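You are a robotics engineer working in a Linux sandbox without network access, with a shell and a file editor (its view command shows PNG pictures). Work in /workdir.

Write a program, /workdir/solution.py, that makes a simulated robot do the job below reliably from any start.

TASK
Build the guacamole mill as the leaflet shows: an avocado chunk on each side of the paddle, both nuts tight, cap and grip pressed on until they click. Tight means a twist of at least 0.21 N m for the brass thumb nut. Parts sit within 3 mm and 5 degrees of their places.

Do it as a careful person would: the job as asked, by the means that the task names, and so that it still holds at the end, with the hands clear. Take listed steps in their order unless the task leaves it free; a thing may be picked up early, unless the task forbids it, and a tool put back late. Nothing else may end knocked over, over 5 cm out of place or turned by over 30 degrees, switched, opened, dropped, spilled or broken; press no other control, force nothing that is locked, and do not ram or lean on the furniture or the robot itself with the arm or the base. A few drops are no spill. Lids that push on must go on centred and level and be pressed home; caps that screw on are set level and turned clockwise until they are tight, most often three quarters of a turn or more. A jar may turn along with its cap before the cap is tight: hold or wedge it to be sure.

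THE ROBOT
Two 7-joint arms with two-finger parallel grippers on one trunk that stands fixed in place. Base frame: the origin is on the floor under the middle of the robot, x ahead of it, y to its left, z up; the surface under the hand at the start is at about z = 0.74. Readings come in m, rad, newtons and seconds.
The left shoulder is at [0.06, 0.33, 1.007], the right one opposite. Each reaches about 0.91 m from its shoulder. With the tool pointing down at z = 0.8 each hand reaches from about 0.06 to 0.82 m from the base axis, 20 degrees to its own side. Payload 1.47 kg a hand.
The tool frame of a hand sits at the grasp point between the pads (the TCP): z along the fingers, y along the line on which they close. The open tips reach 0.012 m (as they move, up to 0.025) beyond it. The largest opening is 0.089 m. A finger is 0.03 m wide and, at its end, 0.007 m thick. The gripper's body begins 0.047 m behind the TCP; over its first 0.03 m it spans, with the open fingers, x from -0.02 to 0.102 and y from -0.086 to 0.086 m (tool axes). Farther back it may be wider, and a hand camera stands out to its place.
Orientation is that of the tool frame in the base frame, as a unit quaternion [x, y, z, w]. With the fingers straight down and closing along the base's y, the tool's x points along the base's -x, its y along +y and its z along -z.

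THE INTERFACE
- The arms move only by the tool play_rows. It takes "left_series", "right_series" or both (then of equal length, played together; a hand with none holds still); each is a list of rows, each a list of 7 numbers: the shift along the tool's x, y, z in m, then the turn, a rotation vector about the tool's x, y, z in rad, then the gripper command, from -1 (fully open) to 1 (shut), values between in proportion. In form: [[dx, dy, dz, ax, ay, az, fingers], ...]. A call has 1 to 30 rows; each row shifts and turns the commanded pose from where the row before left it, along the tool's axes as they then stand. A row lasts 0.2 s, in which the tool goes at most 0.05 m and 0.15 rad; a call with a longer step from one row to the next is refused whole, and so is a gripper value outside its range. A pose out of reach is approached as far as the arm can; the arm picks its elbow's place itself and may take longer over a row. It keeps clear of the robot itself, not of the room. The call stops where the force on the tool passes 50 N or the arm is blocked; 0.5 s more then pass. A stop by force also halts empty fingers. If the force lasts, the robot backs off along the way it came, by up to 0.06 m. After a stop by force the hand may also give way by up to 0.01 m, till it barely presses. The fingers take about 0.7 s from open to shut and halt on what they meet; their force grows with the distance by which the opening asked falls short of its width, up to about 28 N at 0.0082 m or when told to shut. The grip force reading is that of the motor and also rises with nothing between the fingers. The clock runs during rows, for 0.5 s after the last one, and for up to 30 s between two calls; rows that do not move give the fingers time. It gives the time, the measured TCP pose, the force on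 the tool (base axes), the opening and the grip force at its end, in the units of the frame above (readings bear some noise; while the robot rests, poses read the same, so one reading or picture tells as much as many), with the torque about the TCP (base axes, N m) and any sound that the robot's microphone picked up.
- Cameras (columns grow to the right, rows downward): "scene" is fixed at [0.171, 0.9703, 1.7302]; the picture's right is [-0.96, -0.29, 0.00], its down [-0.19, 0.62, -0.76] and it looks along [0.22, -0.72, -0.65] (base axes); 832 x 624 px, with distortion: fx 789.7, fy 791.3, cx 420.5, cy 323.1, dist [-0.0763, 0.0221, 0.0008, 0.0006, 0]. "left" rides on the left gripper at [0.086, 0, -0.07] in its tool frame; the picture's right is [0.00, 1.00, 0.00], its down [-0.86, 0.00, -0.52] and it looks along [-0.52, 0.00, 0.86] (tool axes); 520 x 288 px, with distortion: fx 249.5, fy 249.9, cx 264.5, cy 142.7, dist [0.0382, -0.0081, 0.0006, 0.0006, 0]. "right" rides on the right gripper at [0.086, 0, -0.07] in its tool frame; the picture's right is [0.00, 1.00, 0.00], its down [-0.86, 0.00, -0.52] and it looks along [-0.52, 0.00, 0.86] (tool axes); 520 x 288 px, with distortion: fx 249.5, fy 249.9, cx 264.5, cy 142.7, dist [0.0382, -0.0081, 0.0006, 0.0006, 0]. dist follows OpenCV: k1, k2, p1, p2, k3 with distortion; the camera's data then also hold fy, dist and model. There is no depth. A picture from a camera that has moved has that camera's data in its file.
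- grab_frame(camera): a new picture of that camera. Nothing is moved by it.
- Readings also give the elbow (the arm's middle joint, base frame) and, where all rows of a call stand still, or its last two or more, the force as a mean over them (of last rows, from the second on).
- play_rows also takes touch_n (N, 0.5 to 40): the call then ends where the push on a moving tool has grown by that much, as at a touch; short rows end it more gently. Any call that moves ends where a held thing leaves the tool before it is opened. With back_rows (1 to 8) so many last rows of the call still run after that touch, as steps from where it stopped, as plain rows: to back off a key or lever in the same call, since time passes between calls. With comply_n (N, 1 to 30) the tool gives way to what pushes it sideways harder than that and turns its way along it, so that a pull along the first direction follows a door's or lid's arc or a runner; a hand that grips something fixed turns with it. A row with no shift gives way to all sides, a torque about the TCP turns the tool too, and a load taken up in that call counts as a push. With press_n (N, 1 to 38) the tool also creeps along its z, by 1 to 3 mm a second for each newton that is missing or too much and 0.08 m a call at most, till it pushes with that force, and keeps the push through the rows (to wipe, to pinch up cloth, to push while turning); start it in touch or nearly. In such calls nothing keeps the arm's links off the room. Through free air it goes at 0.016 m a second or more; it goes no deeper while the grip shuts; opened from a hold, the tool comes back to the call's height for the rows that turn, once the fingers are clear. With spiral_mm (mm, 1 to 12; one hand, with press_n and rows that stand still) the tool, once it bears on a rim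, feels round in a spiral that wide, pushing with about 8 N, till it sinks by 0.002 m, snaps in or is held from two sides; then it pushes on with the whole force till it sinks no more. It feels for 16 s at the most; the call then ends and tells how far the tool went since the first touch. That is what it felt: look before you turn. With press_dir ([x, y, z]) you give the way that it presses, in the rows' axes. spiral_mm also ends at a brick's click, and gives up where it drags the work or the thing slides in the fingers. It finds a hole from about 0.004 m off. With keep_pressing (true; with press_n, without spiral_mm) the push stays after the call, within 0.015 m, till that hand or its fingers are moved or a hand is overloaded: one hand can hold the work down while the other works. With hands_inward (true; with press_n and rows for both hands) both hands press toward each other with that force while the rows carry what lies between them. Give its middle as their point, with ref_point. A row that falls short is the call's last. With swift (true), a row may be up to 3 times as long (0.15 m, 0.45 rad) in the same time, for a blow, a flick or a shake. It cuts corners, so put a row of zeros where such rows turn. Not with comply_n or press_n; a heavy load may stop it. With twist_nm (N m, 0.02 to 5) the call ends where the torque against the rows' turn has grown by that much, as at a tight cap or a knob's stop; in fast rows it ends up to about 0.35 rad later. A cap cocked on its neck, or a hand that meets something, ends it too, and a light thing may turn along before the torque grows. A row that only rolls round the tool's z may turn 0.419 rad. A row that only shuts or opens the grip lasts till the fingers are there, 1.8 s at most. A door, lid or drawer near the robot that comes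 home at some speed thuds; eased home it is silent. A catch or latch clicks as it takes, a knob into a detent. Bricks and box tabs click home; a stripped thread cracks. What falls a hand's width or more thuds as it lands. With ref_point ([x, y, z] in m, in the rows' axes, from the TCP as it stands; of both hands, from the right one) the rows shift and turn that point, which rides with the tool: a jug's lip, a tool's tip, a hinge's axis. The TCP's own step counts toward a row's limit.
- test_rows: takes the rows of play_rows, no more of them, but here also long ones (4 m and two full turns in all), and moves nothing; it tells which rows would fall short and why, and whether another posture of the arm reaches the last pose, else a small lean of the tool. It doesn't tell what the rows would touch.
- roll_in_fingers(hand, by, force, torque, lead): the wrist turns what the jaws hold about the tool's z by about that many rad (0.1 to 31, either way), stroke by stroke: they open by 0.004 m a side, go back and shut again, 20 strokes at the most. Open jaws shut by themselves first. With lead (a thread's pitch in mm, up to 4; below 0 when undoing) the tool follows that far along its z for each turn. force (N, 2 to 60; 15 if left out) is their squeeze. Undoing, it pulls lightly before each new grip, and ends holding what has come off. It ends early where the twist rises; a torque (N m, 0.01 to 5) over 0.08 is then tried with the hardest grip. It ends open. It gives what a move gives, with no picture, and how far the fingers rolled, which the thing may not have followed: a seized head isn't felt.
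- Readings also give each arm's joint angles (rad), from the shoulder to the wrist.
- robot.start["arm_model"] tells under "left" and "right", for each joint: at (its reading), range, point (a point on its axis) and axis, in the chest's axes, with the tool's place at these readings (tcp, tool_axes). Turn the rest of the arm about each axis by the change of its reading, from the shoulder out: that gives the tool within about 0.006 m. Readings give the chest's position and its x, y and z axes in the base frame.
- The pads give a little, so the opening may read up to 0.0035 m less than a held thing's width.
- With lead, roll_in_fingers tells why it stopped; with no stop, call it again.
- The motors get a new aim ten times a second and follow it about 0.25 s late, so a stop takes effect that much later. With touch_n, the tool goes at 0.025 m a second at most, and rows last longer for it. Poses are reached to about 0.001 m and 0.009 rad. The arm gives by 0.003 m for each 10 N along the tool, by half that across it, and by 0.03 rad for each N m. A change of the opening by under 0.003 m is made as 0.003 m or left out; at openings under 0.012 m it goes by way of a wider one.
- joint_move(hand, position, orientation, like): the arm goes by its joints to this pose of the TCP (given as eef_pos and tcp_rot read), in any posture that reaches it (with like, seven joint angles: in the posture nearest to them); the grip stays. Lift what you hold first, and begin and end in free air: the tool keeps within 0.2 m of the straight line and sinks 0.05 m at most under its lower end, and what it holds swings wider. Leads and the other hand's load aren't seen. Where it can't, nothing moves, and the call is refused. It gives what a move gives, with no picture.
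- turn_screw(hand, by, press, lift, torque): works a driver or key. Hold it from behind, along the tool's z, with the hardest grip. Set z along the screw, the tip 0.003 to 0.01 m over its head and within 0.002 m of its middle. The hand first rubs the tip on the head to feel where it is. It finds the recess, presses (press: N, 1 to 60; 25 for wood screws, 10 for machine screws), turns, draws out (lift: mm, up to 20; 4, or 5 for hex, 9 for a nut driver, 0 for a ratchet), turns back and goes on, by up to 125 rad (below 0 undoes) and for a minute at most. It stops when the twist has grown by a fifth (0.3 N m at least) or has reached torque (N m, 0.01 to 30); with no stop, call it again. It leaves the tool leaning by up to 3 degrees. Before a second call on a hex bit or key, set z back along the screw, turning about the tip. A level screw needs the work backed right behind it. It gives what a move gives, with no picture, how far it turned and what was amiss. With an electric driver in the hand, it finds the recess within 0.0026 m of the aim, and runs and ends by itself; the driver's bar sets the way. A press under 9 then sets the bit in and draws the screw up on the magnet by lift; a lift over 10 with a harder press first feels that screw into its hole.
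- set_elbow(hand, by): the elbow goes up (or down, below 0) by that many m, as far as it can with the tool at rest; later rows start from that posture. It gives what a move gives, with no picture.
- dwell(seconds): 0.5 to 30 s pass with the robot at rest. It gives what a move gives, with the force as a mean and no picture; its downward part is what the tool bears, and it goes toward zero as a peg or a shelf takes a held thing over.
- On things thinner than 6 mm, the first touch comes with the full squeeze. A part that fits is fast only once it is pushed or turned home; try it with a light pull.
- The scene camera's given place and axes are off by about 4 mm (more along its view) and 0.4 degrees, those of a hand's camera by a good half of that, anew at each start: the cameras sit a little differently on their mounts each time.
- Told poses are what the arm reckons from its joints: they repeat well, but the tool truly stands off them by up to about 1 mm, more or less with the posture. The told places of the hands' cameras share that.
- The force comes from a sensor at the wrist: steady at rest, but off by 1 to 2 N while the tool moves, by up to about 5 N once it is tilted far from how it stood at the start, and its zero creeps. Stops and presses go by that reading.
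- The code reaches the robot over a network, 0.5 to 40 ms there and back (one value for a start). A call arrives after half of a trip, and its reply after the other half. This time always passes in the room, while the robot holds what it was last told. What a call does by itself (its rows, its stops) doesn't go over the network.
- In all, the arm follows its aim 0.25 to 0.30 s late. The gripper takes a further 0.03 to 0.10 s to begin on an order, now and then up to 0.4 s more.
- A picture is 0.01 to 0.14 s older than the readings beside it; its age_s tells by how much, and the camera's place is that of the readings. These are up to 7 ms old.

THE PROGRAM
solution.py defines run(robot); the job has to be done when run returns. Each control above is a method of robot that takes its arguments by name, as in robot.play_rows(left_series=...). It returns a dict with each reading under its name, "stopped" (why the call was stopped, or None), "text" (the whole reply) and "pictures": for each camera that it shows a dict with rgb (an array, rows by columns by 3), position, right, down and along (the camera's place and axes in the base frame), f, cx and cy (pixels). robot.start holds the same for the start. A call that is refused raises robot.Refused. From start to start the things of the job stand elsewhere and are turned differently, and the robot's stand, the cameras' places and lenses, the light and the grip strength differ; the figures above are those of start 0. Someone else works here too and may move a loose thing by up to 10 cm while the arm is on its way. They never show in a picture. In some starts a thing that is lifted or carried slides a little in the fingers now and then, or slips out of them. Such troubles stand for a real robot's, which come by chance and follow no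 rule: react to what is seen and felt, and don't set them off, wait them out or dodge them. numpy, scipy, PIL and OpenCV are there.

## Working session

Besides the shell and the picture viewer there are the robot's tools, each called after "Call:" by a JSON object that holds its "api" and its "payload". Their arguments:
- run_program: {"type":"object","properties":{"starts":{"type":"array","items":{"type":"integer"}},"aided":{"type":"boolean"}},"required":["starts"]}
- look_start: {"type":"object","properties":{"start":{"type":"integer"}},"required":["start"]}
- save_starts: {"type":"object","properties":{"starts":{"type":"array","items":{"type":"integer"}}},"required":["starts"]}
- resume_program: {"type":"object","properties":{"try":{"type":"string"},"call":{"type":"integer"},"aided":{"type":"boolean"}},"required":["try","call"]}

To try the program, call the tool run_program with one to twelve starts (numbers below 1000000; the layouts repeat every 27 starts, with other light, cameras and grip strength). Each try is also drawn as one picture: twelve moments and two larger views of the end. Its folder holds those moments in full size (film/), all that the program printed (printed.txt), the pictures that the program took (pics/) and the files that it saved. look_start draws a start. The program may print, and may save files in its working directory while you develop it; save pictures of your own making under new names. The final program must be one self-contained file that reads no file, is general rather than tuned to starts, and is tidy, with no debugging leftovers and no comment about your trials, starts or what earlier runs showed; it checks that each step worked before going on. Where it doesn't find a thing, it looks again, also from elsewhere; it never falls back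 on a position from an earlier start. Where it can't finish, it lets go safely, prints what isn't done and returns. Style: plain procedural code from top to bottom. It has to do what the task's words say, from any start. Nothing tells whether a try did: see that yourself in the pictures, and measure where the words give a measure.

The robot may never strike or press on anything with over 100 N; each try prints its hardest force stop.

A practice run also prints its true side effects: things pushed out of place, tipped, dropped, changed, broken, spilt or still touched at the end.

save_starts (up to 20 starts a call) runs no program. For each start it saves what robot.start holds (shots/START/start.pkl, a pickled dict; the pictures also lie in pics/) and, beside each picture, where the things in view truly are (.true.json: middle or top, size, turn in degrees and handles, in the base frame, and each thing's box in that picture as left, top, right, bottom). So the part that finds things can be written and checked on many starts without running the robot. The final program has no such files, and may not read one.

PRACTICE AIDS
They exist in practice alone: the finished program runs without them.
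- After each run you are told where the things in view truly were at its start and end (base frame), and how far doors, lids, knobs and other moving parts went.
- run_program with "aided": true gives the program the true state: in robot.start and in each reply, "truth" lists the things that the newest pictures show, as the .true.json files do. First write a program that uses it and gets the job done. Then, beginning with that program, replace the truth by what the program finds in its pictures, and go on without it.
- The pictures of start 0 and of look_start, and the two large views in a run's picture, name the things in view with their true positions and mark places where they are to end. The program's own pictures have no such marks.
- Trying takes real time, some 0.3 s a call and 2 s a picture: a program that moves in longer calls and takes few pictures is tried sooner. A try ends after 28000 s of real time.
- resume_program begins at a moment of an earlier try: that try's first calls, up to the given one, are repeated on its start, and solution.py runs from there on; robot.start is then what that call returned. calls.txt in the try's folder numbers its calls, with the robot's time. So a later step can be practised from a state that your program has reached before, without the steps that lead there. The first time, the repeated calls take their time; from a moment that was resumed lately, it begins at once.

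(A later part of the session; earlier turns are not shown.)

View /workdir/m.png

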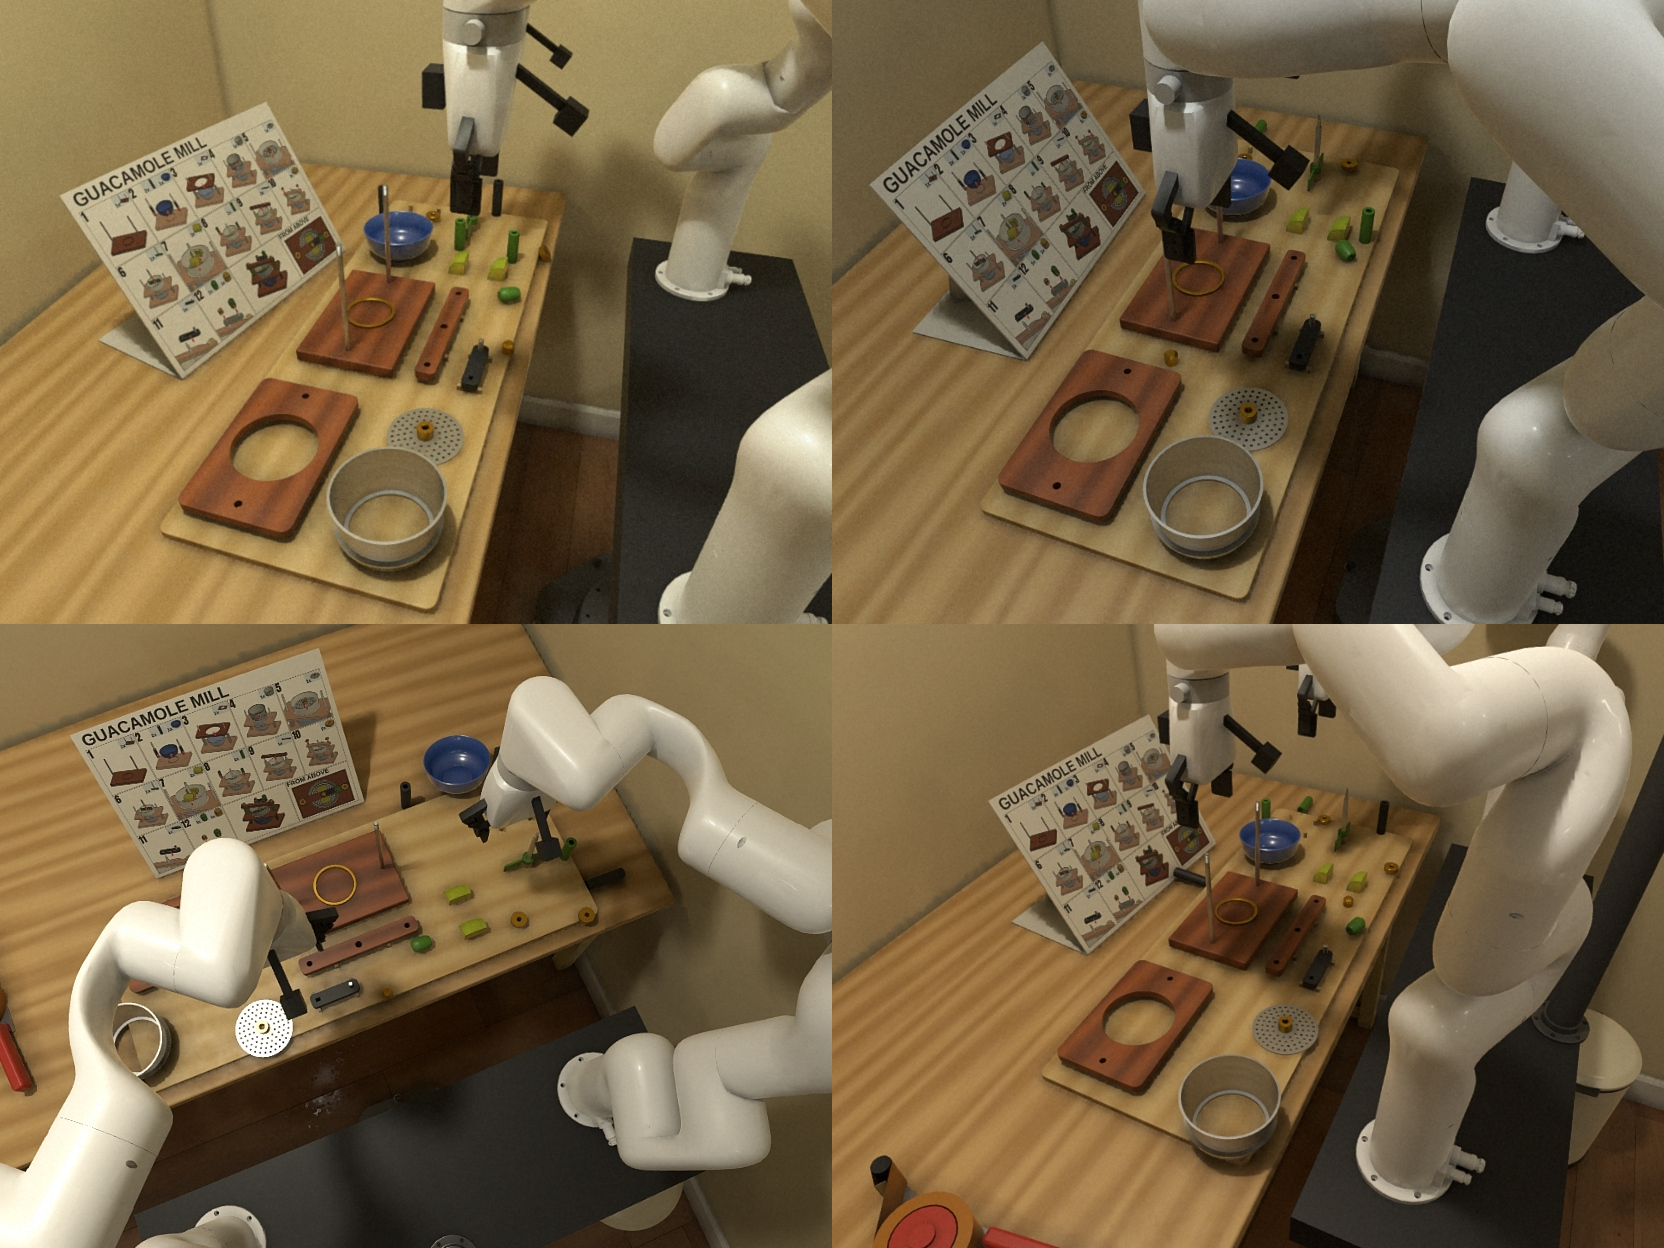

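```bash
cd /workdir; cat > dump2.py <<'E'
import json,sys,glob,pickle,numpy as np
def truth(s):
    seen={}
    for ss in [s,s+27]:
      for c in ['scene','left','right']:
        try:
          for t in json.load(open(f'shots/{ss}/pics/000_{c}.true.json'))['things']:
            seen[(t['name'],tuple(t['centre']))]=t
        except FileNotFoundError: pass
    return [t for k,t in sorted(seen.items())]
if __name__=='__main__':
  ab={'bearing bridge':'brg','black crank':'crk','brass thumb nut':'nut','hopper deck':'deck','little blue bowl':'bowl','long spacer':'L','short spacer':'S','mashing paddle':'pad','peeled avocado chunk':'av','sieve disc':'sv','steel hopper':'hop'}
  for s in range(27):
    T=truth(s)
    b=[t for t in T if t['name']=='mill base'][0]
    a=np.radians(b['yaw']+90); R=np.array([[np.cos(a),np.sin(a)],[-np.sin(a),np.cos(a)]])
    print(s,'base',b['centre'],b['yaw'])
    o=''
    for t in T:
        if t is b: continue
        p=R@(np.array(t['centre'][:2])-b['centre'][:2])*1000
        o+=' %s(%d,%d,%d y%d%s)'%(ab.get(t['name'],t['name']),p[0],p[1],t['centre'][2]*1000,t['yaw']-b['yaw'],' T%d'%t['tilt'] if t['tilt'] else '')
    print('   ',o)
E
python3 dump2.py
```

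```text
0 base [0.613, -0.152, 0.852] -90.0
     brg(-120,0,768 y0) crk(-186,68,777 y0) nut(-142,-403,759 y108) nut(24,-438,752 y49 T50) deck(19,290,767 y0) bowl(25,-220,780 y0) L(-211,-245,789 y-90) L(153,-307,749 y-5 T90) pad(-83,-345,816 y0) av(-162,-199,766 y0) av(-92,-199,766 y0) S(21,-350,782 y190) S(154,-437,749 y179 T90) sv(-203,195,761 y240) hop(-168,421,785 y75)
1 base [0.564, -0.042, 0.852] -91.0
     brg(-120,0,768 y0) crk(-185,67,777 y0) brass shaft cap(-221,4,761 y193) nut(-232,-295,752 y116 T52) nut(0,-362,759 y-86) deck(17,290,767 y0) bowl(25,-219,780 y0) L(-117,-421,789 y-42) L(93,-331,789 y257) pad(-83,-345,816 y0) av(-162,-200,766 y0) av(-92,-200,766 y0) S(-179,-252,782 y-74) S(-78,-268,782 y43) sv(-151,204,761 y0) hop(-152,349,785 y0)
2 base [0.515, 0.0, 0.852] -90.0
     brg(-120,0,768 y0) crk(-185,69,777 y0) nut(-134,-396,759 y67) nut(51,-349,759 y48) deck(20,290,767 y0) bowl(25,-220,780 y0) L(127,-238,777 y-39) L(156,-417,749 y4 T90) pad(-85,-345,816 y0) av(-163,-200,766 y0) av(-93,-200,766 y0) S(-209,-198,782 y-47) S(69,-476,749 y90 T90) sv(-150,205,761 y0) hop(-150,350,785 y0)
3 base [0.565, -0.05, 0.852] -90.0
     brg(-119,0,768 y0) crk(-184,69,777 y0) nut(-221,-400,759 y217) nut(-182,-283,759 y-78) deck(20,290,767 y0) bowl(134,-298,774 y8 T13) L(-167,-469,749 y89 T90) L(116,-185,777 y222) pad(-84,-345,816 y0) av(-162,-200,766 y0) av(-92,-200,766 y0) S(-98,-418,782 y-84) S(44,-478,749 y-86 T90) sv(-191,206,761 y242) hop(-138,419,785 y85)
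4 base [0.465, 0.0, 0.852] -90.0
     brg(-120,0,768 y0) crk(-185,69,777 y0) brass shaft cap(-169,-135,761 y172) nut(-212,-279,759 y-60) nut(-21,-405,759 y-28) deck(19,290,767 y0) bowl(33,-225,780 y261) L(-150,-420,789 y127) L(142,-86,755 y167 T85) pad(-85,-345,816 y0) av(-163,-200,766 y0) av(-93,-200,766 y0) S(51,-473,749 y-87 T90) S(97,-345,782 y24) sv(-183,202,761 y-14) hop(-183,384,785 y142)
5 base [0.465, -0.05, 0.852] -90.0
     brg(-120,0,768 y0) crk(-185,69,777 y0) nut(-196,-441,750 y-10 T30) nut(-39,-356,759 y-20) deck(19,290,767 y0) bowl(24,-220,780 y0) L(-127,-271,789 y167) L(114,-312,777 y-4) pad(-85,-345,816 y0) av(-163,-200,766 y0) av(-93,-200,766 y0) S(-218,-190,782 y-43) S(-50,-420,782 y64) sv(-150,205,761 y0) hop(-181,393,785 y248)
6 base [0.459, -0.153, 0.852] -91.0
     brg(-120,0,768 y0) crk(-185,67,777 y0) nut(-128,-289,759 y-20) nut(-7,-429,759 y-32) deck(17,290,767 y0) bowl(25,-219,780 y0) L(58,-344,789 y154) L(120,-66,777 y-47) pad(-82,-345,816 y0) av(-162,-200,766 y0) av(-92,-200,766 y0) S(-129,-360,782 y-79) S(-71,-418,782 y206) sv(-206,207,761 y188) hop(-161,413,785 y221)
7 base [0.615, -0.05, 0.852] -90.0
     brg(-120,0,768 y0) crk(-185,69,777 y0) nut(-235,-279,749 y170 T25) nut(-165,-289,759 y71) deck(20,290,767 y0) bowl(25,-220,780 y0) L(84,-410,789 y-71) L(134,-255,777 y43) pad(-84,-345,816 y0) av(-162,-200,766 y0) av(-92,-200,766 y0) S(-192,-382,782 y57) S(21,-409,782 y134) sv(-192,205,761 y13) hop(-184,387,785 y-8)
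8 base [0.565, -0.05, 0.852] -90.0
     brg(-119,0,768 y0) crk(-184,69,777 y0) nut(-211,-419,759 y205) nut(-158,-361,759 y262) deck(20,290,767 y0) bowl(25,-220,780 y0) L(-234,-293,777 y231) L(19,-313,789 y-39) pad(-84,-345,816 y0) av(-162,-200,766 y0) av(-92,-200,766 y0) S(-28,-359,782 y252) S(137,-412,749 y183 T90) sv(-149,205,761 y0) hop(-176,369,785 y161)
9 base [0.563, -0.063, 0.852] -90.0
     brg(-119,-1,768 y0) crk(-184,68,777 y0) nut(-219,-392,759 y-4) nut(-206,-271,759 y238) deck(19,290,767 y0) bowl(26,-219,780 y0) L(92,-371,789 y161) L(131,-277,777 y251) pad(-82,-346,816 y0) av(-161,-201,766 y0) av(-91,-201,766 y0) S(-108,-426,782 y130) S(-19,-314,782 y243) sv(-171,209,761 y102) hop(-181,418,785 y237)
10 base [0.613, -0.1, 0.852] -89.0
     brg(-120,0,768 y0) crk(-184,68,777 y0) nut(-188,-393,759 y103) nut(-137,-336,759 y143) deck(19,289,767 y0) bowl(44,-202,780 y102) L(-18,-362,789 y97) L(101,-317,789 y265) pad(-83,-345,816 y0) av(-162,-201,766 y0) av(-92,-200,766 y0) S(-207,-283,782 y90) S(-94,-253,782 y83) sv(-150,203,761 y0) hop(-154,369,785 y266)
11 base [0.508, -0.06, 0.852] -90.0
     brg(-120,1,768 y0) crk(-185,69,777 y0) nut(-33,-427,759 y235) nut(110,-350,754 y155 T65) deck(20,290,767 y0) bowl(24,-220,780 y0) L(-223,-304,789 y150) L(54,-330,789 y0) pad(-86,-345,816 y0) av(-164,-199,766 y0) av(-94,-200,766 y0) S(-139,-256,782 y206) S(82,-429,782 y66) sv(-165,231,761 y13) hop(-191,439,781 y187 T10)
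12 base [0.565, -0.098, 0.852] -90.0
     brg(-119,0,768 y0) crk(-184,69,777 y0) brass shaft cap(-57,141,761 y8) nut(-166,-417,759 y193) nut(43,-357,759 y87) nut(44,-357,759 y87) deck(19,290,767 y0) bowl(25,-220,780 y0) L(-112,-419,789 y193) L(94,-328,789 y255) L(95,-328,789 y255) pad(-84,-345,816 y0) pad(-83,-345,816 y0) av(-162,-199,766 y0) av(-92,-199,766 y0) S(-209,-418,782 y6) S(146,-410,749 y178 T90) sv(-149,205,761 y0) hop(-188,436,782 y-74 T10)
13 base [0.515, 0.0, 0.852] -90.0
     brg(-120,0,768 y0) crk(-185,69,777 y0) nut(-233,-408,753 y-31 T53) nut(-175,-402,759 y124) deck(20,290,767 y0) bowl(25,-220,780 y0) L(-185,-314,789 y-54) L(77,-327,789 y51) pad(-85,-345,816 y0) av(-164,-200,766 y0) av(-94,-200,766 y0) S(-200,-254,782 y134) S(-32,-427,782 y-76) sv(-186,206,761 y-17) hop(-168,415,785 y44)
14 base [0.515, -0.1, 0.852] -90.0
     brg(-120,0,768 y0) crk(-185,69,777 y0) nut(-210,-345,759 y75) nut(-34,-444,754 y-85 T90) deck(20,290,767 y0) bowl(53,-197,780 y2) L(95,-306,789 y11) L(157,-349,749 y180 T90) pad(-85,-345,816 y0) av(-163,-199,766 y0) av(-93,-199,766 y0) S(-115,-425,782 y69) S(58,-421,782 y62) sv(-205,198,761 y64) hop(-175,378,785 y-16)
15 base [0.465, 0.05, 0.852] -90.0
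     brg(-120,0,768 y0) crk(-185,68,777 y0) nut(-161,-260,759 y85) nut(-89,-425,759 y118) deck(19,290,767 y0) bowl(24,-220,780 y0) L(-5,-330,789 y0) L(123,-251,777 y-40) pad(-85,-345,816 y0) av(-163,-200,766 y0) av(-93,-200,766 y0) S(-159,-423,782 y-72) S(13,-461,749 y260 T90) sv(-201,194,761 y172) hop(-159,375,785 y-52)
16 base [0.565, -0.05, 0.852] -90.0
     brg(-119,0,768 y0) crk(-184,69,777 y0) nut(-192,-396,759 y228) nut(114,-384,752 y-53 T50) deck(20,290,767 y0) bowl(25,-220,780 y0) L(-39,-319,789 y249) L(117,-144,777 y84) pad(-84,-345,816 y0) av(-162,-200,766 y0) av(-92,-200,766 y0) S(-208,-296,782 y44) S(-50,-468,749 y267 T90) sv(-149,205,761 y0) hop(-149,350,785 y0)
17 base [0.615, -0.05, 0.852] -90.0
     brg(-120,0,768 y0) crk(-185,69,777 y0) nut(-221,-422,759 y166) nut(70,-438,752 y157 T52) deck(20,290,767 y0) bowl(43,-231,780 y97) L(-176,-256,789 y-39) L(11,-335,789 y-89) pad(-84,-345,816 y0) av(-162,-200,766 y0) av(-92,-200,766 y0) S(-168,-395,782 y46) S(-95,-466,749 y90 T90) sv(-149,205,761 y0) hop(-179,386,785 y71)
18 base [0.655, -0.1, 0.852] -90.0
     brg(-120,-1,768 y0) crk(-185,68,777 y0) nut(-173,-410,759 y239) nut(-157,-319,759 y180) deck(19,290,767 y0) bowl(27,-220,780 y0) L(149,-349,749 y-6 T90) L(151,-316,749 y180 T90) pad(-82,-346,816 y0) av(-162,-200,766 y0) av(-92,-200,766 y0) S(-60,-464,749 y-85 T90) S(84,-429,782 y6) sv(-151,204,761 y0) hop(-133,369,785 y93)
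19 base [0.565, -0.1, 0.852] -90.0
     brg(-119,0,768 y0) crk(-184,69,777 y0) nut(-198,-352,759 y95) nut(-157,-403,759 y-70) deck(20,290,767 y0) bowl(25,-220,780 y0) L(19,-427,789 y-26) L(66,-317,789 y-80) pad(-84,-345,816 y0) av(-163,-199,766 y0) av(-93,-199,766 y0) S(-136,-310,782 y162) S(-6,-366,782 y84) sv(-196,196,761 y231) hop(-151,374,785 y-8)
20 base [0.515, -0.1, 0.852] -90.0
     brg(-120,0,768 y0) crk(-185,69,777 y0) nut(-234,-237,752 y-35 T51) nut(-194,-417,759 y200) deck(20,290,767 y0) bowl(25,-220,780 y0) L(-134,-271,789 y243) L(154,-252,777 y-88) pad(-85,-345,816 y0) av(-164,-199,766 y0) av(-94,-199,766 y0) S(34,-461,750 y257 T90) S(75,-473,749 y83 T90) sv(-181,235,761 y165) hop(-167,418,785 y237)
21 base [0.515, 0.0, 0.852] -90.0
     brg(-120,0,768 y0) crk(-185,69,777 y0) nut(-155,-401,759 y53) nut(-41,-395,759 y173) deck(20,290,767 y0) bowl(52,-208,780 y71) L(-55,-248,789 y105) L(36,-309,789 y5) pad(-85,-345,816 y0) av(-163,-200,766 y0) av(-93,-200,766 y0) S(-235,-267,770 y27) S(-122,-349,782 y158) sv(-150,205,761 y0) hop(-148,414,785 y2)
22 base [0.565, -0.15, 0.852] -90.0
     brg(-119,0,768 y0) crk(-184,68,777 y0) nut(-182,-302,759 y101) nut(-128,-404,759 y5) deck(20,290,767 y0) bowl(25,-220,780 y0) L(94,-474,749 y95 T90) L(147,-277,777 y13) pad(-84,-345,816 y0) av(-163,-199,766 y0) av(-93,-199,766 y0) S(-82,-469,749 y269 T90) S(-41,-412,782 y228) sv(-178,229,761 y218) hop(-148,417,785 y189)
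23 base [0.563, -0.141, 0.852] -89.0
     brg(-120,0,768 y0) crk(-185,68,777 y0) nut(-145,-427,759 y-14) nut(-31,-378,759 y169) deck(19,289,767 y0) bowl(25,-219,780 y0) L(-131,-314,789 y174) L(145,-285,777 y58) pad(-84,-345,816 y0) av(-162,-200,766 y0) av(-92,-200,766 y0) S(-205,-397,782 y126) S(-120,-362,782 y23) sv(-184,191,761 y14) hop(-150,349,785 y0)
24 base [0.51, -0.059, 0.852] -90.0
     brg(-120,0,768 y0) crk(-185,69,777 y0) nut(-166,-279,759 y-8) nut(-118,-425,759 y181) deck(21,290,767 y0) bowl(11,-205,780 y-14) L(-215,-414,789 y184) L(160,-261,777 y-3) pad(-86,-344,816 y0) av(-164,-199,766 y0) av(-94,-199,766 y0) S(-211,-278,782 y262) S(59,-348,782 y10) sv(-192,194,761 y90) hop(-159,411,785 y175)
25 base [0.615, -0.05, 0.852] -90.0
     brg(-120,0,768 y0) crk(-185,69,777 y0) nut(-214,-262,759 y242) nut(101,-349,759 y260) deck(20,290,767 y0) bowl(25,-220,780 y0) L(-206,-307,789 y-79) L(123,-263,777 y-40) pad(-84,-345,816 y0) av(-162,-200,766 y0) av(-92,-200,766 y0) S(-74,-268,782 y-65) S(105,-473,749 y-90 T90) sv(-134,195,761 y208) hop(-175,378,785 y127)
26 base [0.615, -0.05, 0.852] -90.0
     brg(-120,0,768 y0) crk(-185,69,777 y0) nut(-205,-332,759 y197) nut(-75,-444,754 y270 T90) deck(20,290,767 y0) bowl(35,-206,780 y-15) L(65,-380,789 y-28) L(154,-291,777 y-89) pad(-84,-345,816 y0) av(-162,-200,766 y0) av(-92,-200,766 y0) S(-69,-252,782 y17) S(13,-416,782 y134) sv(-187,222,761 y99) hop(-191,393,785 y-54)
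```

Call:
{"api": "look_start", "payload": {"start": 3}}

```text
time: 0.0
left_eef_pos: [0.3888, 0.0519, 1.0547]
left_tcp_rot: [-0.001, 1.0, -0.001, 0.001]
left_ft_force: [0.0, 0.0, 0.0]
left_ft_torque: [0.0, 0.0, 0.0]
left_width: 0.0888
left_gripper_force: 0.0
left_joint angles: [0.569, -0.168, 0.122, 1.969, 0.021, 1.337, -2.456]
left_elbow: [0.058, 0.3229, 1.305]
right_eef_pos: [0.4675, -0.3223, 1.0074]
right_tcp_rot: [0.0, 1.0, 0.0, 0.0]
right_ft_force: [0.0, 0.0, 0.0]
right_ft_torque: [0.0, 0.0, 0.0]
right_width: 0.0888
right_gripper_force: 0.1
right_joint angles: [1.253, -0.525, -1.033, 2.145, -0.461, 1.314, -2.73]
right_elbow: [0.064, -0.461, 1.274]
chest position: [-0.0001, 0.0001, 1.0069]
chest axes: [[1.0, 0.0004, 0.0], [-0.0004, 1.0, 0.0], [0.0, 0.0, 1.0]]
pictures: runs/003_start3/pics/000_scene.png, runs/003_start3/pics/000_right.png, runs/003_start3/pics/000_left.png
```

```bash
mkdir -p /workdir/dev && cd /workdir && cat > dev/lib0.py <<'E'
import numpy as np, cv2, pickle, time
from scipy.spatial.transform import Rotation as Rot
np.set_printoptions(precision=4, suppress=True, linewidth=160)
S = {}
def init(robot):
    S['robot']=robot; S['last']=robot.start; S['grip']={'left':-1,'right':-1}; S['n']=0
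def pose(h):
    r=S['last']; return np.array(r[h+'_eef_pos']), Rot.from_quat(r[h+'_tcp_rot']).as_matrix()
def Rz(a): return Rot.from_euler('z',a).as_matrix()
def Ry(a): return Rot.from_euler('y',a).as_matrix()
def Rx(a): return Rot.from_euler('x',a).as_matrix()
DOWN=np.diag([-1.,1,-1])
def down(yaw=0,pitch=0): return Rz(np.radians(yaw))@DOWN@Ry(np.radians(pitch))
def rows_to(p0,R0,p,R,g,step=0.04,turn=0.14):
    rv=Rot.from_matrix(R0.T@R).as_rotvec()
    n=max(1,int(np.ceil(max(np.linalg.norm(p-p0)/step,np.linalg.norm(rv)/turn))))
    rows=[];Rc=R0
    for i in range(n):
        rows.append([*(Rc.T@((p-p0)/n)),*(rv/n),g]); Rc=Rc@Rot.from_rotvec(rv/n).as_matrix()
    return [[float(v) for v in r] for r in rows]
def play(h,rows,**kw):
    for i in range(0,len(rows),30):
        r=S['robot'].play_rows(**{h+'_series':rows[i:i+30]},**kw); S['last']=r
        if r['stopped']: print('STOP',r['stopped']); break
    return r
def move(h,p,R,step=0.04,**kw):
    p0,R0=pose(h); p=np.array(p,float)
    r=play(h,rows_to(p0,R0,p,R,S['grip'][h],step),**kw)
    p1,R1=pose(h)
    print(h,'to',p,'err',(p1-p)*1000,np.degrees(Rot.from_matrix(R1@R.T).as_rotvec()),'t',r['time'],list(r['pictures']))
    return r
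def grip(h,w,n=1):
    S['grip'][h]=float(np.clip(1-2*w/0.089,-1,1))
    r=play(h,[[0,0,0,0,0,0,S['grip'][h]]]*n); print('grip',w,r[h+'_width'],r[h+'_gripper_force'],r['time']); return r
def shot(c,name):
    r=S['robot'].grab_frame(camera=c); p=dict(r['pictures'][c])
    p['tcp']=pose(c) if c!='scene' else None
    p['truth']=r.get('truth')
    pickle.dump(p,open(f'{name}.pkl','wb')); cv2.imwrite(f'{name}.png',p['rgb'][:,:,::-1]); return p
CAMP=np.array([0.086,0,-0.07]); CAMA=np.array([-0.52,0,0.86])/np.hypot(.52,.86)
def look(h,target,dist,R):
    cam=np.array(target)-R@CAMA*dist
    return move(h,cam-R@CAMP,R)
E
cat > dev/e1.py <<'E'
def run(robot):
    init(robot)
    t=time.time()
    r=move('left',[0.40,0.3,1.1],down())
    print(r['text'], time.time()-t)
    print(r.keys())
    # leaflet
    for i,y in enumerate([0.0,0.08,-0.08]):
        move('right',[0.45,y,1.08],down(0,-20))
        shot('right',f'a{i}')
    move('right',[0.45,-0.3,1.08],down(0,0))
    shot('scene','sc')
    print(time.time()-t)
E
cat dev/lib0.py dev/e1.py > solution.py
cat > dev/geo.py <<'E'
import numpy as np, cv2, pickle
def K(p): return np.array([[p['f'],0,p['cx']],[0,p['fy'],p['cy']],[0,0,1]])
def Rc(p): return np.array([p['right'],p['down'],p['along']])
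def ray(p,uv):
    n=cv2.undistortPoints(np.array(uv,float).reshape(-1,1,2),K(p),np.array(p['dist'],float)).reshape(-1,2)
    return np.c_[n,np.ones(len(n))]@Rc(p)
def onz(p,uv,z):
    d=ray(p,uv); return p['position']+d*((z-p['position'][2])/d[:,2])[:,None]
def proj(p,X):
    c=(np.array(X,float).reshape(-1,3)-p['position'])@Rc(p).T
    return cv2.projectPoints(c,np.zeros(3),np.zeros(3),K(p),np.array(p['dist'],float))[0].reshape(-1,2)
def tri(ps,uvs):
    A=np.zeros((3,3));b=np.zeros(3)
    for p,uv in zip(ps,uvs):
        d=ray(p,uv)[0];d/=np.linalg.norm(d);M=np.eye(3)-np.outer(d,d);A+=M;b+=M@p['position']
    return np.linalg.solve(A,b)
E
python3 -c "
import sys; sys.path.insert(0,'dev')
from geo import *
p=pickle.load(open('shots/4/start.pkl','rb'))['pictures']['scene']
print(onz(p,[[1087-832,952-624],[1215-832,850-624],[1011-832,921-624]],0.74))
"
```

```text
[[ 0.67064951  0.1898032   0.74      ]
 [ 0.62669936 -0.19701144  0.74      ]
 [ 0.85396974  0.18250941  0.74      ]]
```

Call:
{"api": "run_program", "payload": {"starts": [4]}}

```text
start 4: the program ran to its end; ended at 8 s after 9 calls; force stops 0; side effects: none; picture: runs/004_start4/film.png
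truly, at the start (base frame, m): mill base middle [0.465, 0.0, 0.852], turned -90.0 degrees; little blue bowl middle [0.499, -0.225, 0.78], turned 171.0 degrees; long spacer middle [0.608, -0.086, 0.755], turned 77.0 degrees; short spacer middle [0.562, -0.345, 0.782], turned -66.0 degrees; long spacer middle [0.315, -0.42, 0.789], turned 37.0 degrees; short spacer middle [0.517, -0.473, 0.749], turned -177.0 degrees; hopper deck middle [0.485, 0.29, 0.767], turned -90.0 degrees; steel hopper middle [0.282, 0.384, 0.785], turned 52.0 degrees; sieve disc middle [0.282, 0.202, 0.761], turned -104.0 degrees; mashing paddle middle [0.38, -0.345, 0.816], turned -90.0 degrees; peeled avocado chunk middle [0.372, -0.2, 0.766], turned -90.0 degrees; peeled avocado chunk middle [0.302, -0.2, 0.766], turned -90.0 degrees; bearing bridge middle [0.345, 0.0, 0.768], turned -90.0 degrees; black crank middle [0.28, 0.069, 0.777], turned -90.0 degrees; brass thumb nut middle [0.253, -0.279, 0.759], turned -150.0 degrees; brass thumb nut middle [0.444, -0.405, 0.759], turned -118.0 degrees
truly, at the end (base frame, m): mill base middle [0.465, 0.0, 0.852], turned -90.0 degrees; little blue bowl middle [0.499, -0.225, 0.78], turned 171.0 degrees; long spacer middle [0.608, -0.086, 0.755], turned 77.0 degrees; short spacer middle [0.562, -0.345, 0.782], turned -66.0 degrees; long spacer middle [0.315, -0.42, 0.789], turned 37.0 degrees; short spacer middle [0.517, -0.473, 0.749], turned -177.0 degrees; hopper deck middle [0.485, 0.29, 0.767], turned -90.0 degrees; steel hopper middle [0.282, 0.384, 0.785], turned 52.0 degrees; sieve disc middle [0.282, 0.202, 0.761], turned -104.0 degrees; mashing paddle middle [0.38, -0.345, 0.816], turned -90.0 degrees; peeled avocado chunk middle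 [0.372, -0.2, 0.766], turned -90.0 degrees; peeled avocado chunk middle [0.302, -0.2, 0.766], turned -90.0 degrees; bearing bridge middle [0.345, 0.0, 0.768], turned -90.0 degrees; black crank middle [0.28, 0.069, 0.777], turned -90.0 degrees; brass thumb nut middle [0.253, -0.279, 0.759], turned -150.0 degrees; brass thumb nut middle [0.444, -0.405, 0.759], turned -118.0 degrees
left to [0.4 0.3 1.1] err [-0.6  0.4 -0.9] [-0.2292  0.      0.    ] t 1.6 []
time: 1.6
left_eef_pos: [0.3994, 0.3004, 1.0991]
left_tcp_rot: [0.0, 1.0, -0.002, 0.0]
left_ft_force: [0.3, -0.2, 0.0]
left_ft_torque: [0.01, 0.04, 0.01]
left_width: 0.0888
left_gripper_force: 0.0
left_joint angles: [0.342, -0.469, -0.194, 2.1, -0.084, 1.503, -2.965]
left_elbow: [-0.018, 0.3689, 1.292]
right_eef_pos: [0.4088, -0.2168, 1.0624]
right_tcp_rot: [-0.001, 1.0, 0.0, -0.001]
right_ft_force: [0.3, 0.1, 0.2]
right_ft_torque: [-0.03, 0.04, 0.0]
right_width: 0.0888
right_gripper_force: 0.1
right_joint angles: [1.37, -0.607, -0.791, 2.121, -0.417, 1.485, -2.426]
right_elbow: [0.0689, -0.4709, 1.2689]
left joints allow a turn about the tool's z of: [0.175, -6.283]
chest position: [0.0001, -0.0001, 1.0069]
chest axes: [[1.0, 0.0, 0.0], [0.0, 1.0, 0.0001], [0.0, -0.0001, 1.0]] 2.400334596633911
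dict_keys(['stopped', 'text', 'time', 'left_eef_pos', 'left_tcp_rot', 'left_ft_force', 'left_ft_torque', 'left_width', 'left_gripper_force', 'left_joint angles', 'left_elbow', 'right_eef_pos', 'right_tcp_rot', 'right_ft_force', 'right_ft_torque', 'right_width', 'right_gripper_force', 'right_joint angles', 'right_elbow', "left joints allow a turn about the tool's z of", 'chest position', 'chest axes', 'pictures'])
right to [0.45 0.   1.08] err [ 0.5 -0.2 -0.2] [-0.0929 -0.1487 -0.1327] t 3.4 []
right to [0.45 0.08 1.08] err [-0.6  0.   0.2] [ 0.0199 -0.1487 -0.1128] t 4.6 []
right to [ 0.45 -0.08  1.08] err [-0.1 -0.1  0. ] [-0.0199  0.1898  0.1129] t 6.3 []
right to [ 0.45 -0.3   1.08] err [-0.1  0.  -0.6] [ 0.573  -0.1146  0.3438] t 8.1 []
15.789747714996338
```

```bash
cd /workdir; ls -R runs/004_start4 | head -50; cat runs/004_start4/calls.txt; cat > dev/mont.py <<'E'
import sys,cv2,numpy as np
# usage: mont.py out cols scale files...
out,cols,sc=sys.argv[1],int(sys.argv[2]),float(sys.argv[3])
ims=[]
for f in sys.argv[4:]:
    im=cv2.imread(f); im=cv2.resize(im,None,fx=sc,fy=sc,interpolation=cv2.INTER_CUBIC if sc>1 else cv2.INTER_AREA)
    cv2.putText(im,f.split('/')[-1][:-4],(3,14),0,0.5,(0,255,255),1); ims.append(im)
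h=max(i.shape[0] for i in ims);w=max(i.shape[1] for i in ims)
rows=-(-len(ims)//cols);W=np.zeros((rows*h,cols*w,3),np.uint8)
for k,i in enumerate(ims): W[k//cols*h:k//cols*h+i.shape[0],k%cols*w:k%cols*w+i.shape[1]]=i
cv2.imwrite(out,W)
E
python3 dev/mont.py m.png 2 1.5 runs/004_start4/a?.png
```

```text
runs/004_start4:
a0.pkl
a0.png
a1.pkl
a1.png
a2.pkl
a2.png
calls.txt
film
film.png
pics
printed.txt
sc.pkl
sc.png
solution.py

runs/004_start4/film:
00_0s.png
01_0s.png
02_6s.png
03_6s.png
04_6s.png
05_6s.png
06_8s.png
07_8s.png
08_8s.png
09_8s.png
10_8s.png
11_8s.png

runs/004_start4/pics:
000_left.json
000_left.png
000_right.json
000_right.png
000_scene.json
000_scene.png
003_right.json
003_right.png
005_right.json
005_right.png
008_right.json
008_right.png
010_scene.json
010_scene.png
1 1.6 s play_rows
2 3.4 s play_rows
3 3.4 s grab_frame
4 4.6 s play_rows
5 4.6 s grab_frame
6 6.3 s play_rows
7 6.3 s grab_frame
8 8.1 s play_rows
9 8.1 s grab_frame
```

View /workdir/m.png

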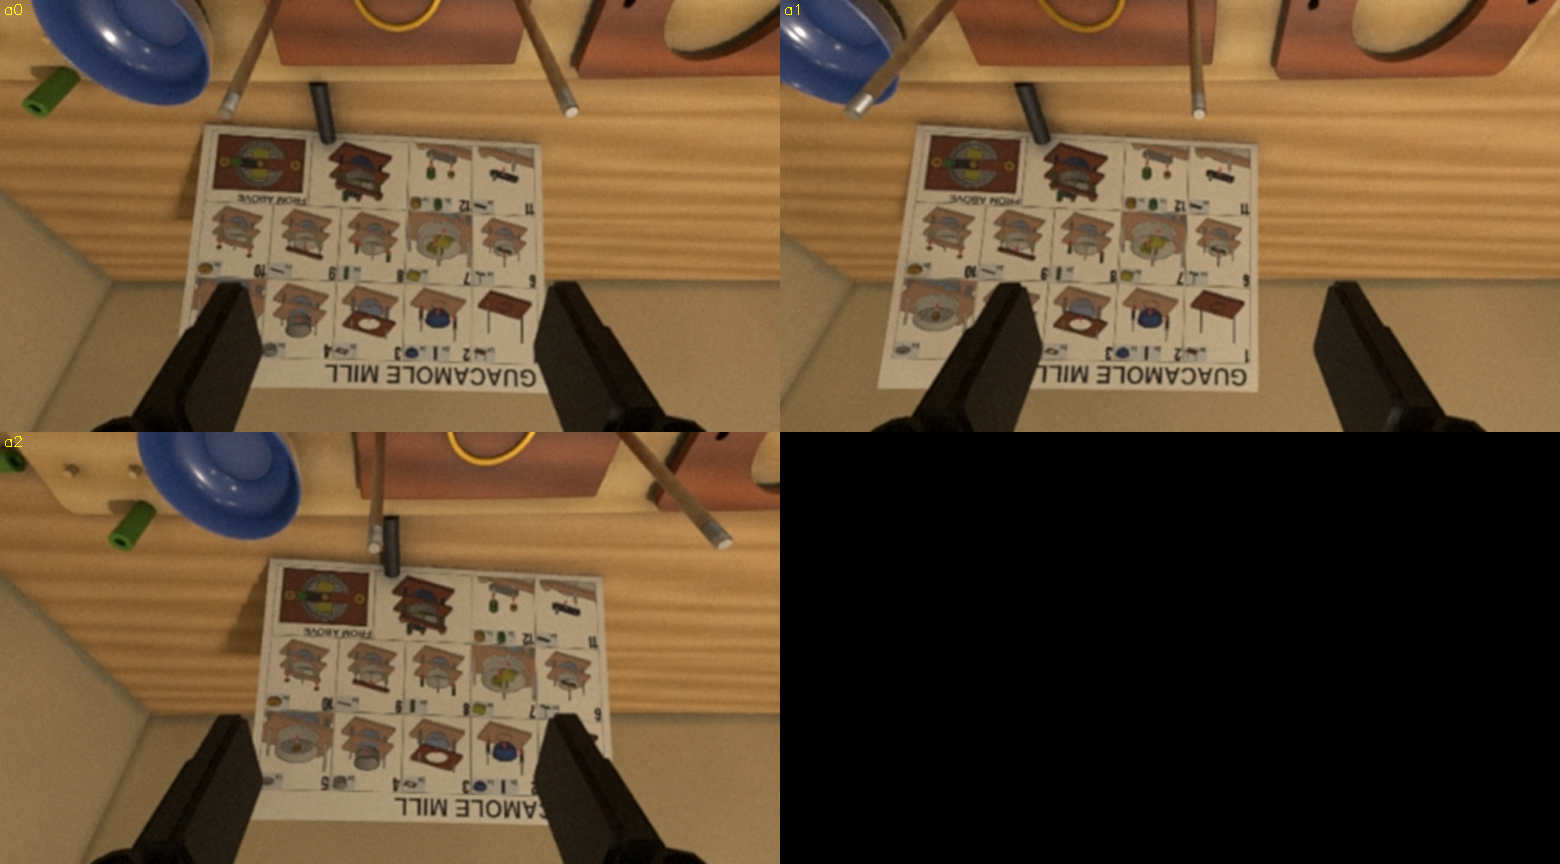

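```bash
cd /workdir; python3 -c "
import sys; sys.path.insert(0,'dev')
from geo import *
a=[pickle.load(open(f'runs/004_start4/a{i}.pkl','rb')) for i in range(3)]
for u in [[(205,126),(918-780,126),(271,559-432)],[(541,143),(1257-780,143),(603,577-432)],[(535,392),(1258-780,391)],[(572,113),(1200-780,114),(725,544-432)],[(229,111),(855-780,109),(375,547-432)]]:
    print(tri(a,np.array(u)/1.5))
print(a[0]['tcp'])
"
```

```text
[ 0.6353733  -0.23304428  0.74597941]
[0.66195315 0.18155999 0.74643761]
[0.92177226 0.19424743 0.97538336]
[0.4683677  0.09240556 0.94813883]
[ 0.46993573 -0.09181707  0.94460865]
(array([ 4.5050e-01, -2.0000e-04,  1.0798e+00]), array([[-0.93880014,  0.00231803,  0.34445452],
       [ 0.00161862,  0.999996  , -0.00231803],
       [-0.34445852, -0.00161862, -0.93880014]]))
```

```bash
cd /workdir; cat > dev/e1.py <<'E'
def run(robot):
    init(robot)
    move('left',[0.30,0.42,1.1],down())
    O=np.array([0.662,0.1816,0.746]); U=np.array([-0.0266,-0.4146,0]); V=np.array([0.26,-0.0166,0.229])
    move('right',[0.55,-0.1,1.1],down(0,-10))
    k=0
    for j,v in enumerate([0.75,0.47,0.2]):
        for u in ([0.8,0.5,0.2] if j%2==0 else [0.2,0.5,0.8]):
            t=O+U*u+V*v
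            look('right',t+V*0.05,0.17,down(0,-10))
            shot('right',f'l{j}_{int(u*10)}')
    p,R=pose('right')
    move('right',[p[0],p[1],1.1],R)
    move('right',[0.35,-0.3,1.1],down())
    for n,t in [('nutspacer',[0.29,-0.33,0.76]),('cap',[0.296,-0.12,0.76]),('crank',[0.28,0.069,0.77])]:
        look('right',t,0.19,down(0,0)); shot('right',n)
        p,R=pose('right'); move('right',[p[0],p[1],1.0],R)
E
sed -i "s/    for n,t in \[('nutspacer'.*//; s/        look('right',t,0.19.*//; s/        p,R=pose('right'); move('right',\[p\[0\],p\[1\],1.0\],R)//" dev/e1.py
cat dev/lib0.py dev/e1.py > solution.py
```

```text
(no output)
```

Call:
{"api": "run_program", "payload": {"starts": [4]}}

```text
start 4: the program ran to its end; ended at 20 s after 22 calls; force stops 0; side effects: none; picture: runs/005_start4/film.png
truly, at the start (base frame, m): mill base middle [0.465, 0.0, 0.852], turned -90.0 degrees; little blue bowl middle [0.499, -0.225, 0.78], turned 171.0 degrees; long spacer middle [0.608, -0.086, 0.755], turned 77.0 degrees; short spacer middle [0.562, -0.345, 0.782], turned -66.0 degrees; long spacer middle [0.315, -0.42, 0.789], turned 37.0 degrees; short spacer middle [0.517, -0.473, 0.749], turned -177.0 degrees; hopper deck middle [0.485, 0.29, 0.767], turned -90.0 degrees; steel hopper middle [0.282, 0.384, 0.785], turned 52.0 degrees; sieve disc middle [0.282, 0.202, 0.761], turned -104.0 degrees; mashing paddle middle [0.38, -0.345, 0.816], turned -90.0 degrees; peeled avocado chunk middle [0.372, -0.2, 0.766], turned -90.0 degrees; peeled avocado chunk middle [0.302, -0.2, 0.766], turned -90.0 degrees; bearing bridge middle [0.345, 0.0, 0.768], turned -90.0 degrees; black crank middle [0.28, 0.069, 0.777], turned -90.0 degrees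; brass thumb nut middle [0.253, -0.279, 0.759], turned -150.0 degrees; brass thumb nut middle [0.444, -0.405, 0.759], turned -118.0 degrees
truly, at the end (base frame, m): mill base middle [0.465, 0.0, 0.852], turned -90.0 degrees; little blue bowl middle [0.499, -0.225, 0.78], turned 171.0 degrees; long spacer middle [0.608, -0.086, 0.749], turned 91.0 degrees; short spacer middle [0.562, -0.345, 0.782], turned -66.0 degrees; long spacer middle [0.315, -0.42, 0.789], turned 37.0 degrees; short spacer middle [0.517, -0.473, 0.749], turned -177.0 degrees; hopper deck middle [0.485, 0.29, 0.767], turned -90.0 degrees; steel hopper middle [0.282, 0.384, 0.785], turned 52.0 degrees; sieve disc middle [0.282, 0.202, 0.761], turned -104.0 degrees; mashing paddle middle [0.38, -0.345, 0.816], turned -90.0 degrees; peeled avocado chunk middle [0.372, -0.2, 0.766], turned -90.0 degrees; peeled avocado chunk middle [0.302, -0.2, 0.766], turned -90.0 degrees; bearing bridge middle [0.345, 0.0, 0.768], turned -90.0 degrees; black crank middle [0.28, 0.069, 0.777], turned -90.0 degrees; brass thumb nut middle [0.253, -0.279, 0.759], turned -150.0 degrees; brass thumb nut middle [0.444, -0.405, 0.759], turned -118.0 degrees
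left to [0.3  0.42 1.1 ] err [ 0.1  0.1 -1.2] [-0.2292  0.      0.1146] t 2.5 []
right to [ 0.55 -0.1   1.1 ] err [ 0.6 -0.3  0.1] [0.2284 0.2442 0.02  ] t 4.1 []
right to [ 0.8337 -0.1634  1.0032] err [-85.2825  17.06    29.7128] [ 0.1142 -0.2125  0.01  ] t 6.3 []
right to [ 0.8417 -0.039   1.0032] err [ -92.8625 -106.12     29.2128] [ 0.1142 -0.2125  0.01  ] t 7.1 []
right to [0.8496 0.0854 1.0032] err [-100.8425 -229.1      29.1128] [ 0.1141 -0.3266  0.01  ] t 7.9 []
right to [0.7768 0.09   0.9391] err [ -28.5425 -223.948    88.1328] [ 0.1141 -0.4407  0.01  ] t 9.1 []
right to [ 0.7689 -0.0343  0.9391] err [-18.3625 -82.668   72.6328] [ 0.1141 -0.4407  0.01  ] t 10.1 []
right to [ 0.7609 -0.1587  0.9391] err [-0.1825  0.212   2.7328] [ 0.2183 -0.2125  0.1341] t 11.4 []
right to [ 0.6907 -0.1542  0.8772] err [-0.3825 -0.47   -2.3372] [-0.1042 -0.0983 -0.1242] t 12.6 []
right to [ 0.6987 -0.0299  0.8772] err [ 0.5375 -1.15   -0.4372] [-0.4268  0.2442 -0.3826] t 14.0 []
right to [0.7066 0.0945 0.8772] err [ -3.3425 -34.53    -0.6372] [0.2084 0.13   0.2484] t 15.3 []
right to [0.7033 0.06   1.1   ] err [  -0.9   -1.1 -210. ] [ 0.0005 -0.2284 -0.0005] t 16.4 []
right to [ 0.35 -0.3   1.1 ] err [-1.   0.2  0.2] [ 0.1146  0.     -0.2292] t 20.2 []
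```

```bash
cd /workdir; cat runs/005_start4/calls.txt | tail -8; python3 - <<'E'
import cv2,glob
for f in glob.glob('runs/005_start4/l?_?.png'):
    cv2.imwrite('pics/'+f.split('/')[-1],cv2.imread(f)[::-1,::-1])
E
python3 dev/mont.py m.png 2 1.8 pics/l0_8.png pics/l1_5.png pics/l1_8.png pics/l2_8.png pics/l2_5.png pics/l2_2.png
```

```text
15 12.6 s play_rows
16 12.6 s grab_frame
17 14.0 s play_rows
18 14.0 s grab_frame
19 15.3 s play_rows
20 15.4 s grab_frame
21 16.4 s play_rows
22 20.2 s play_rows
```

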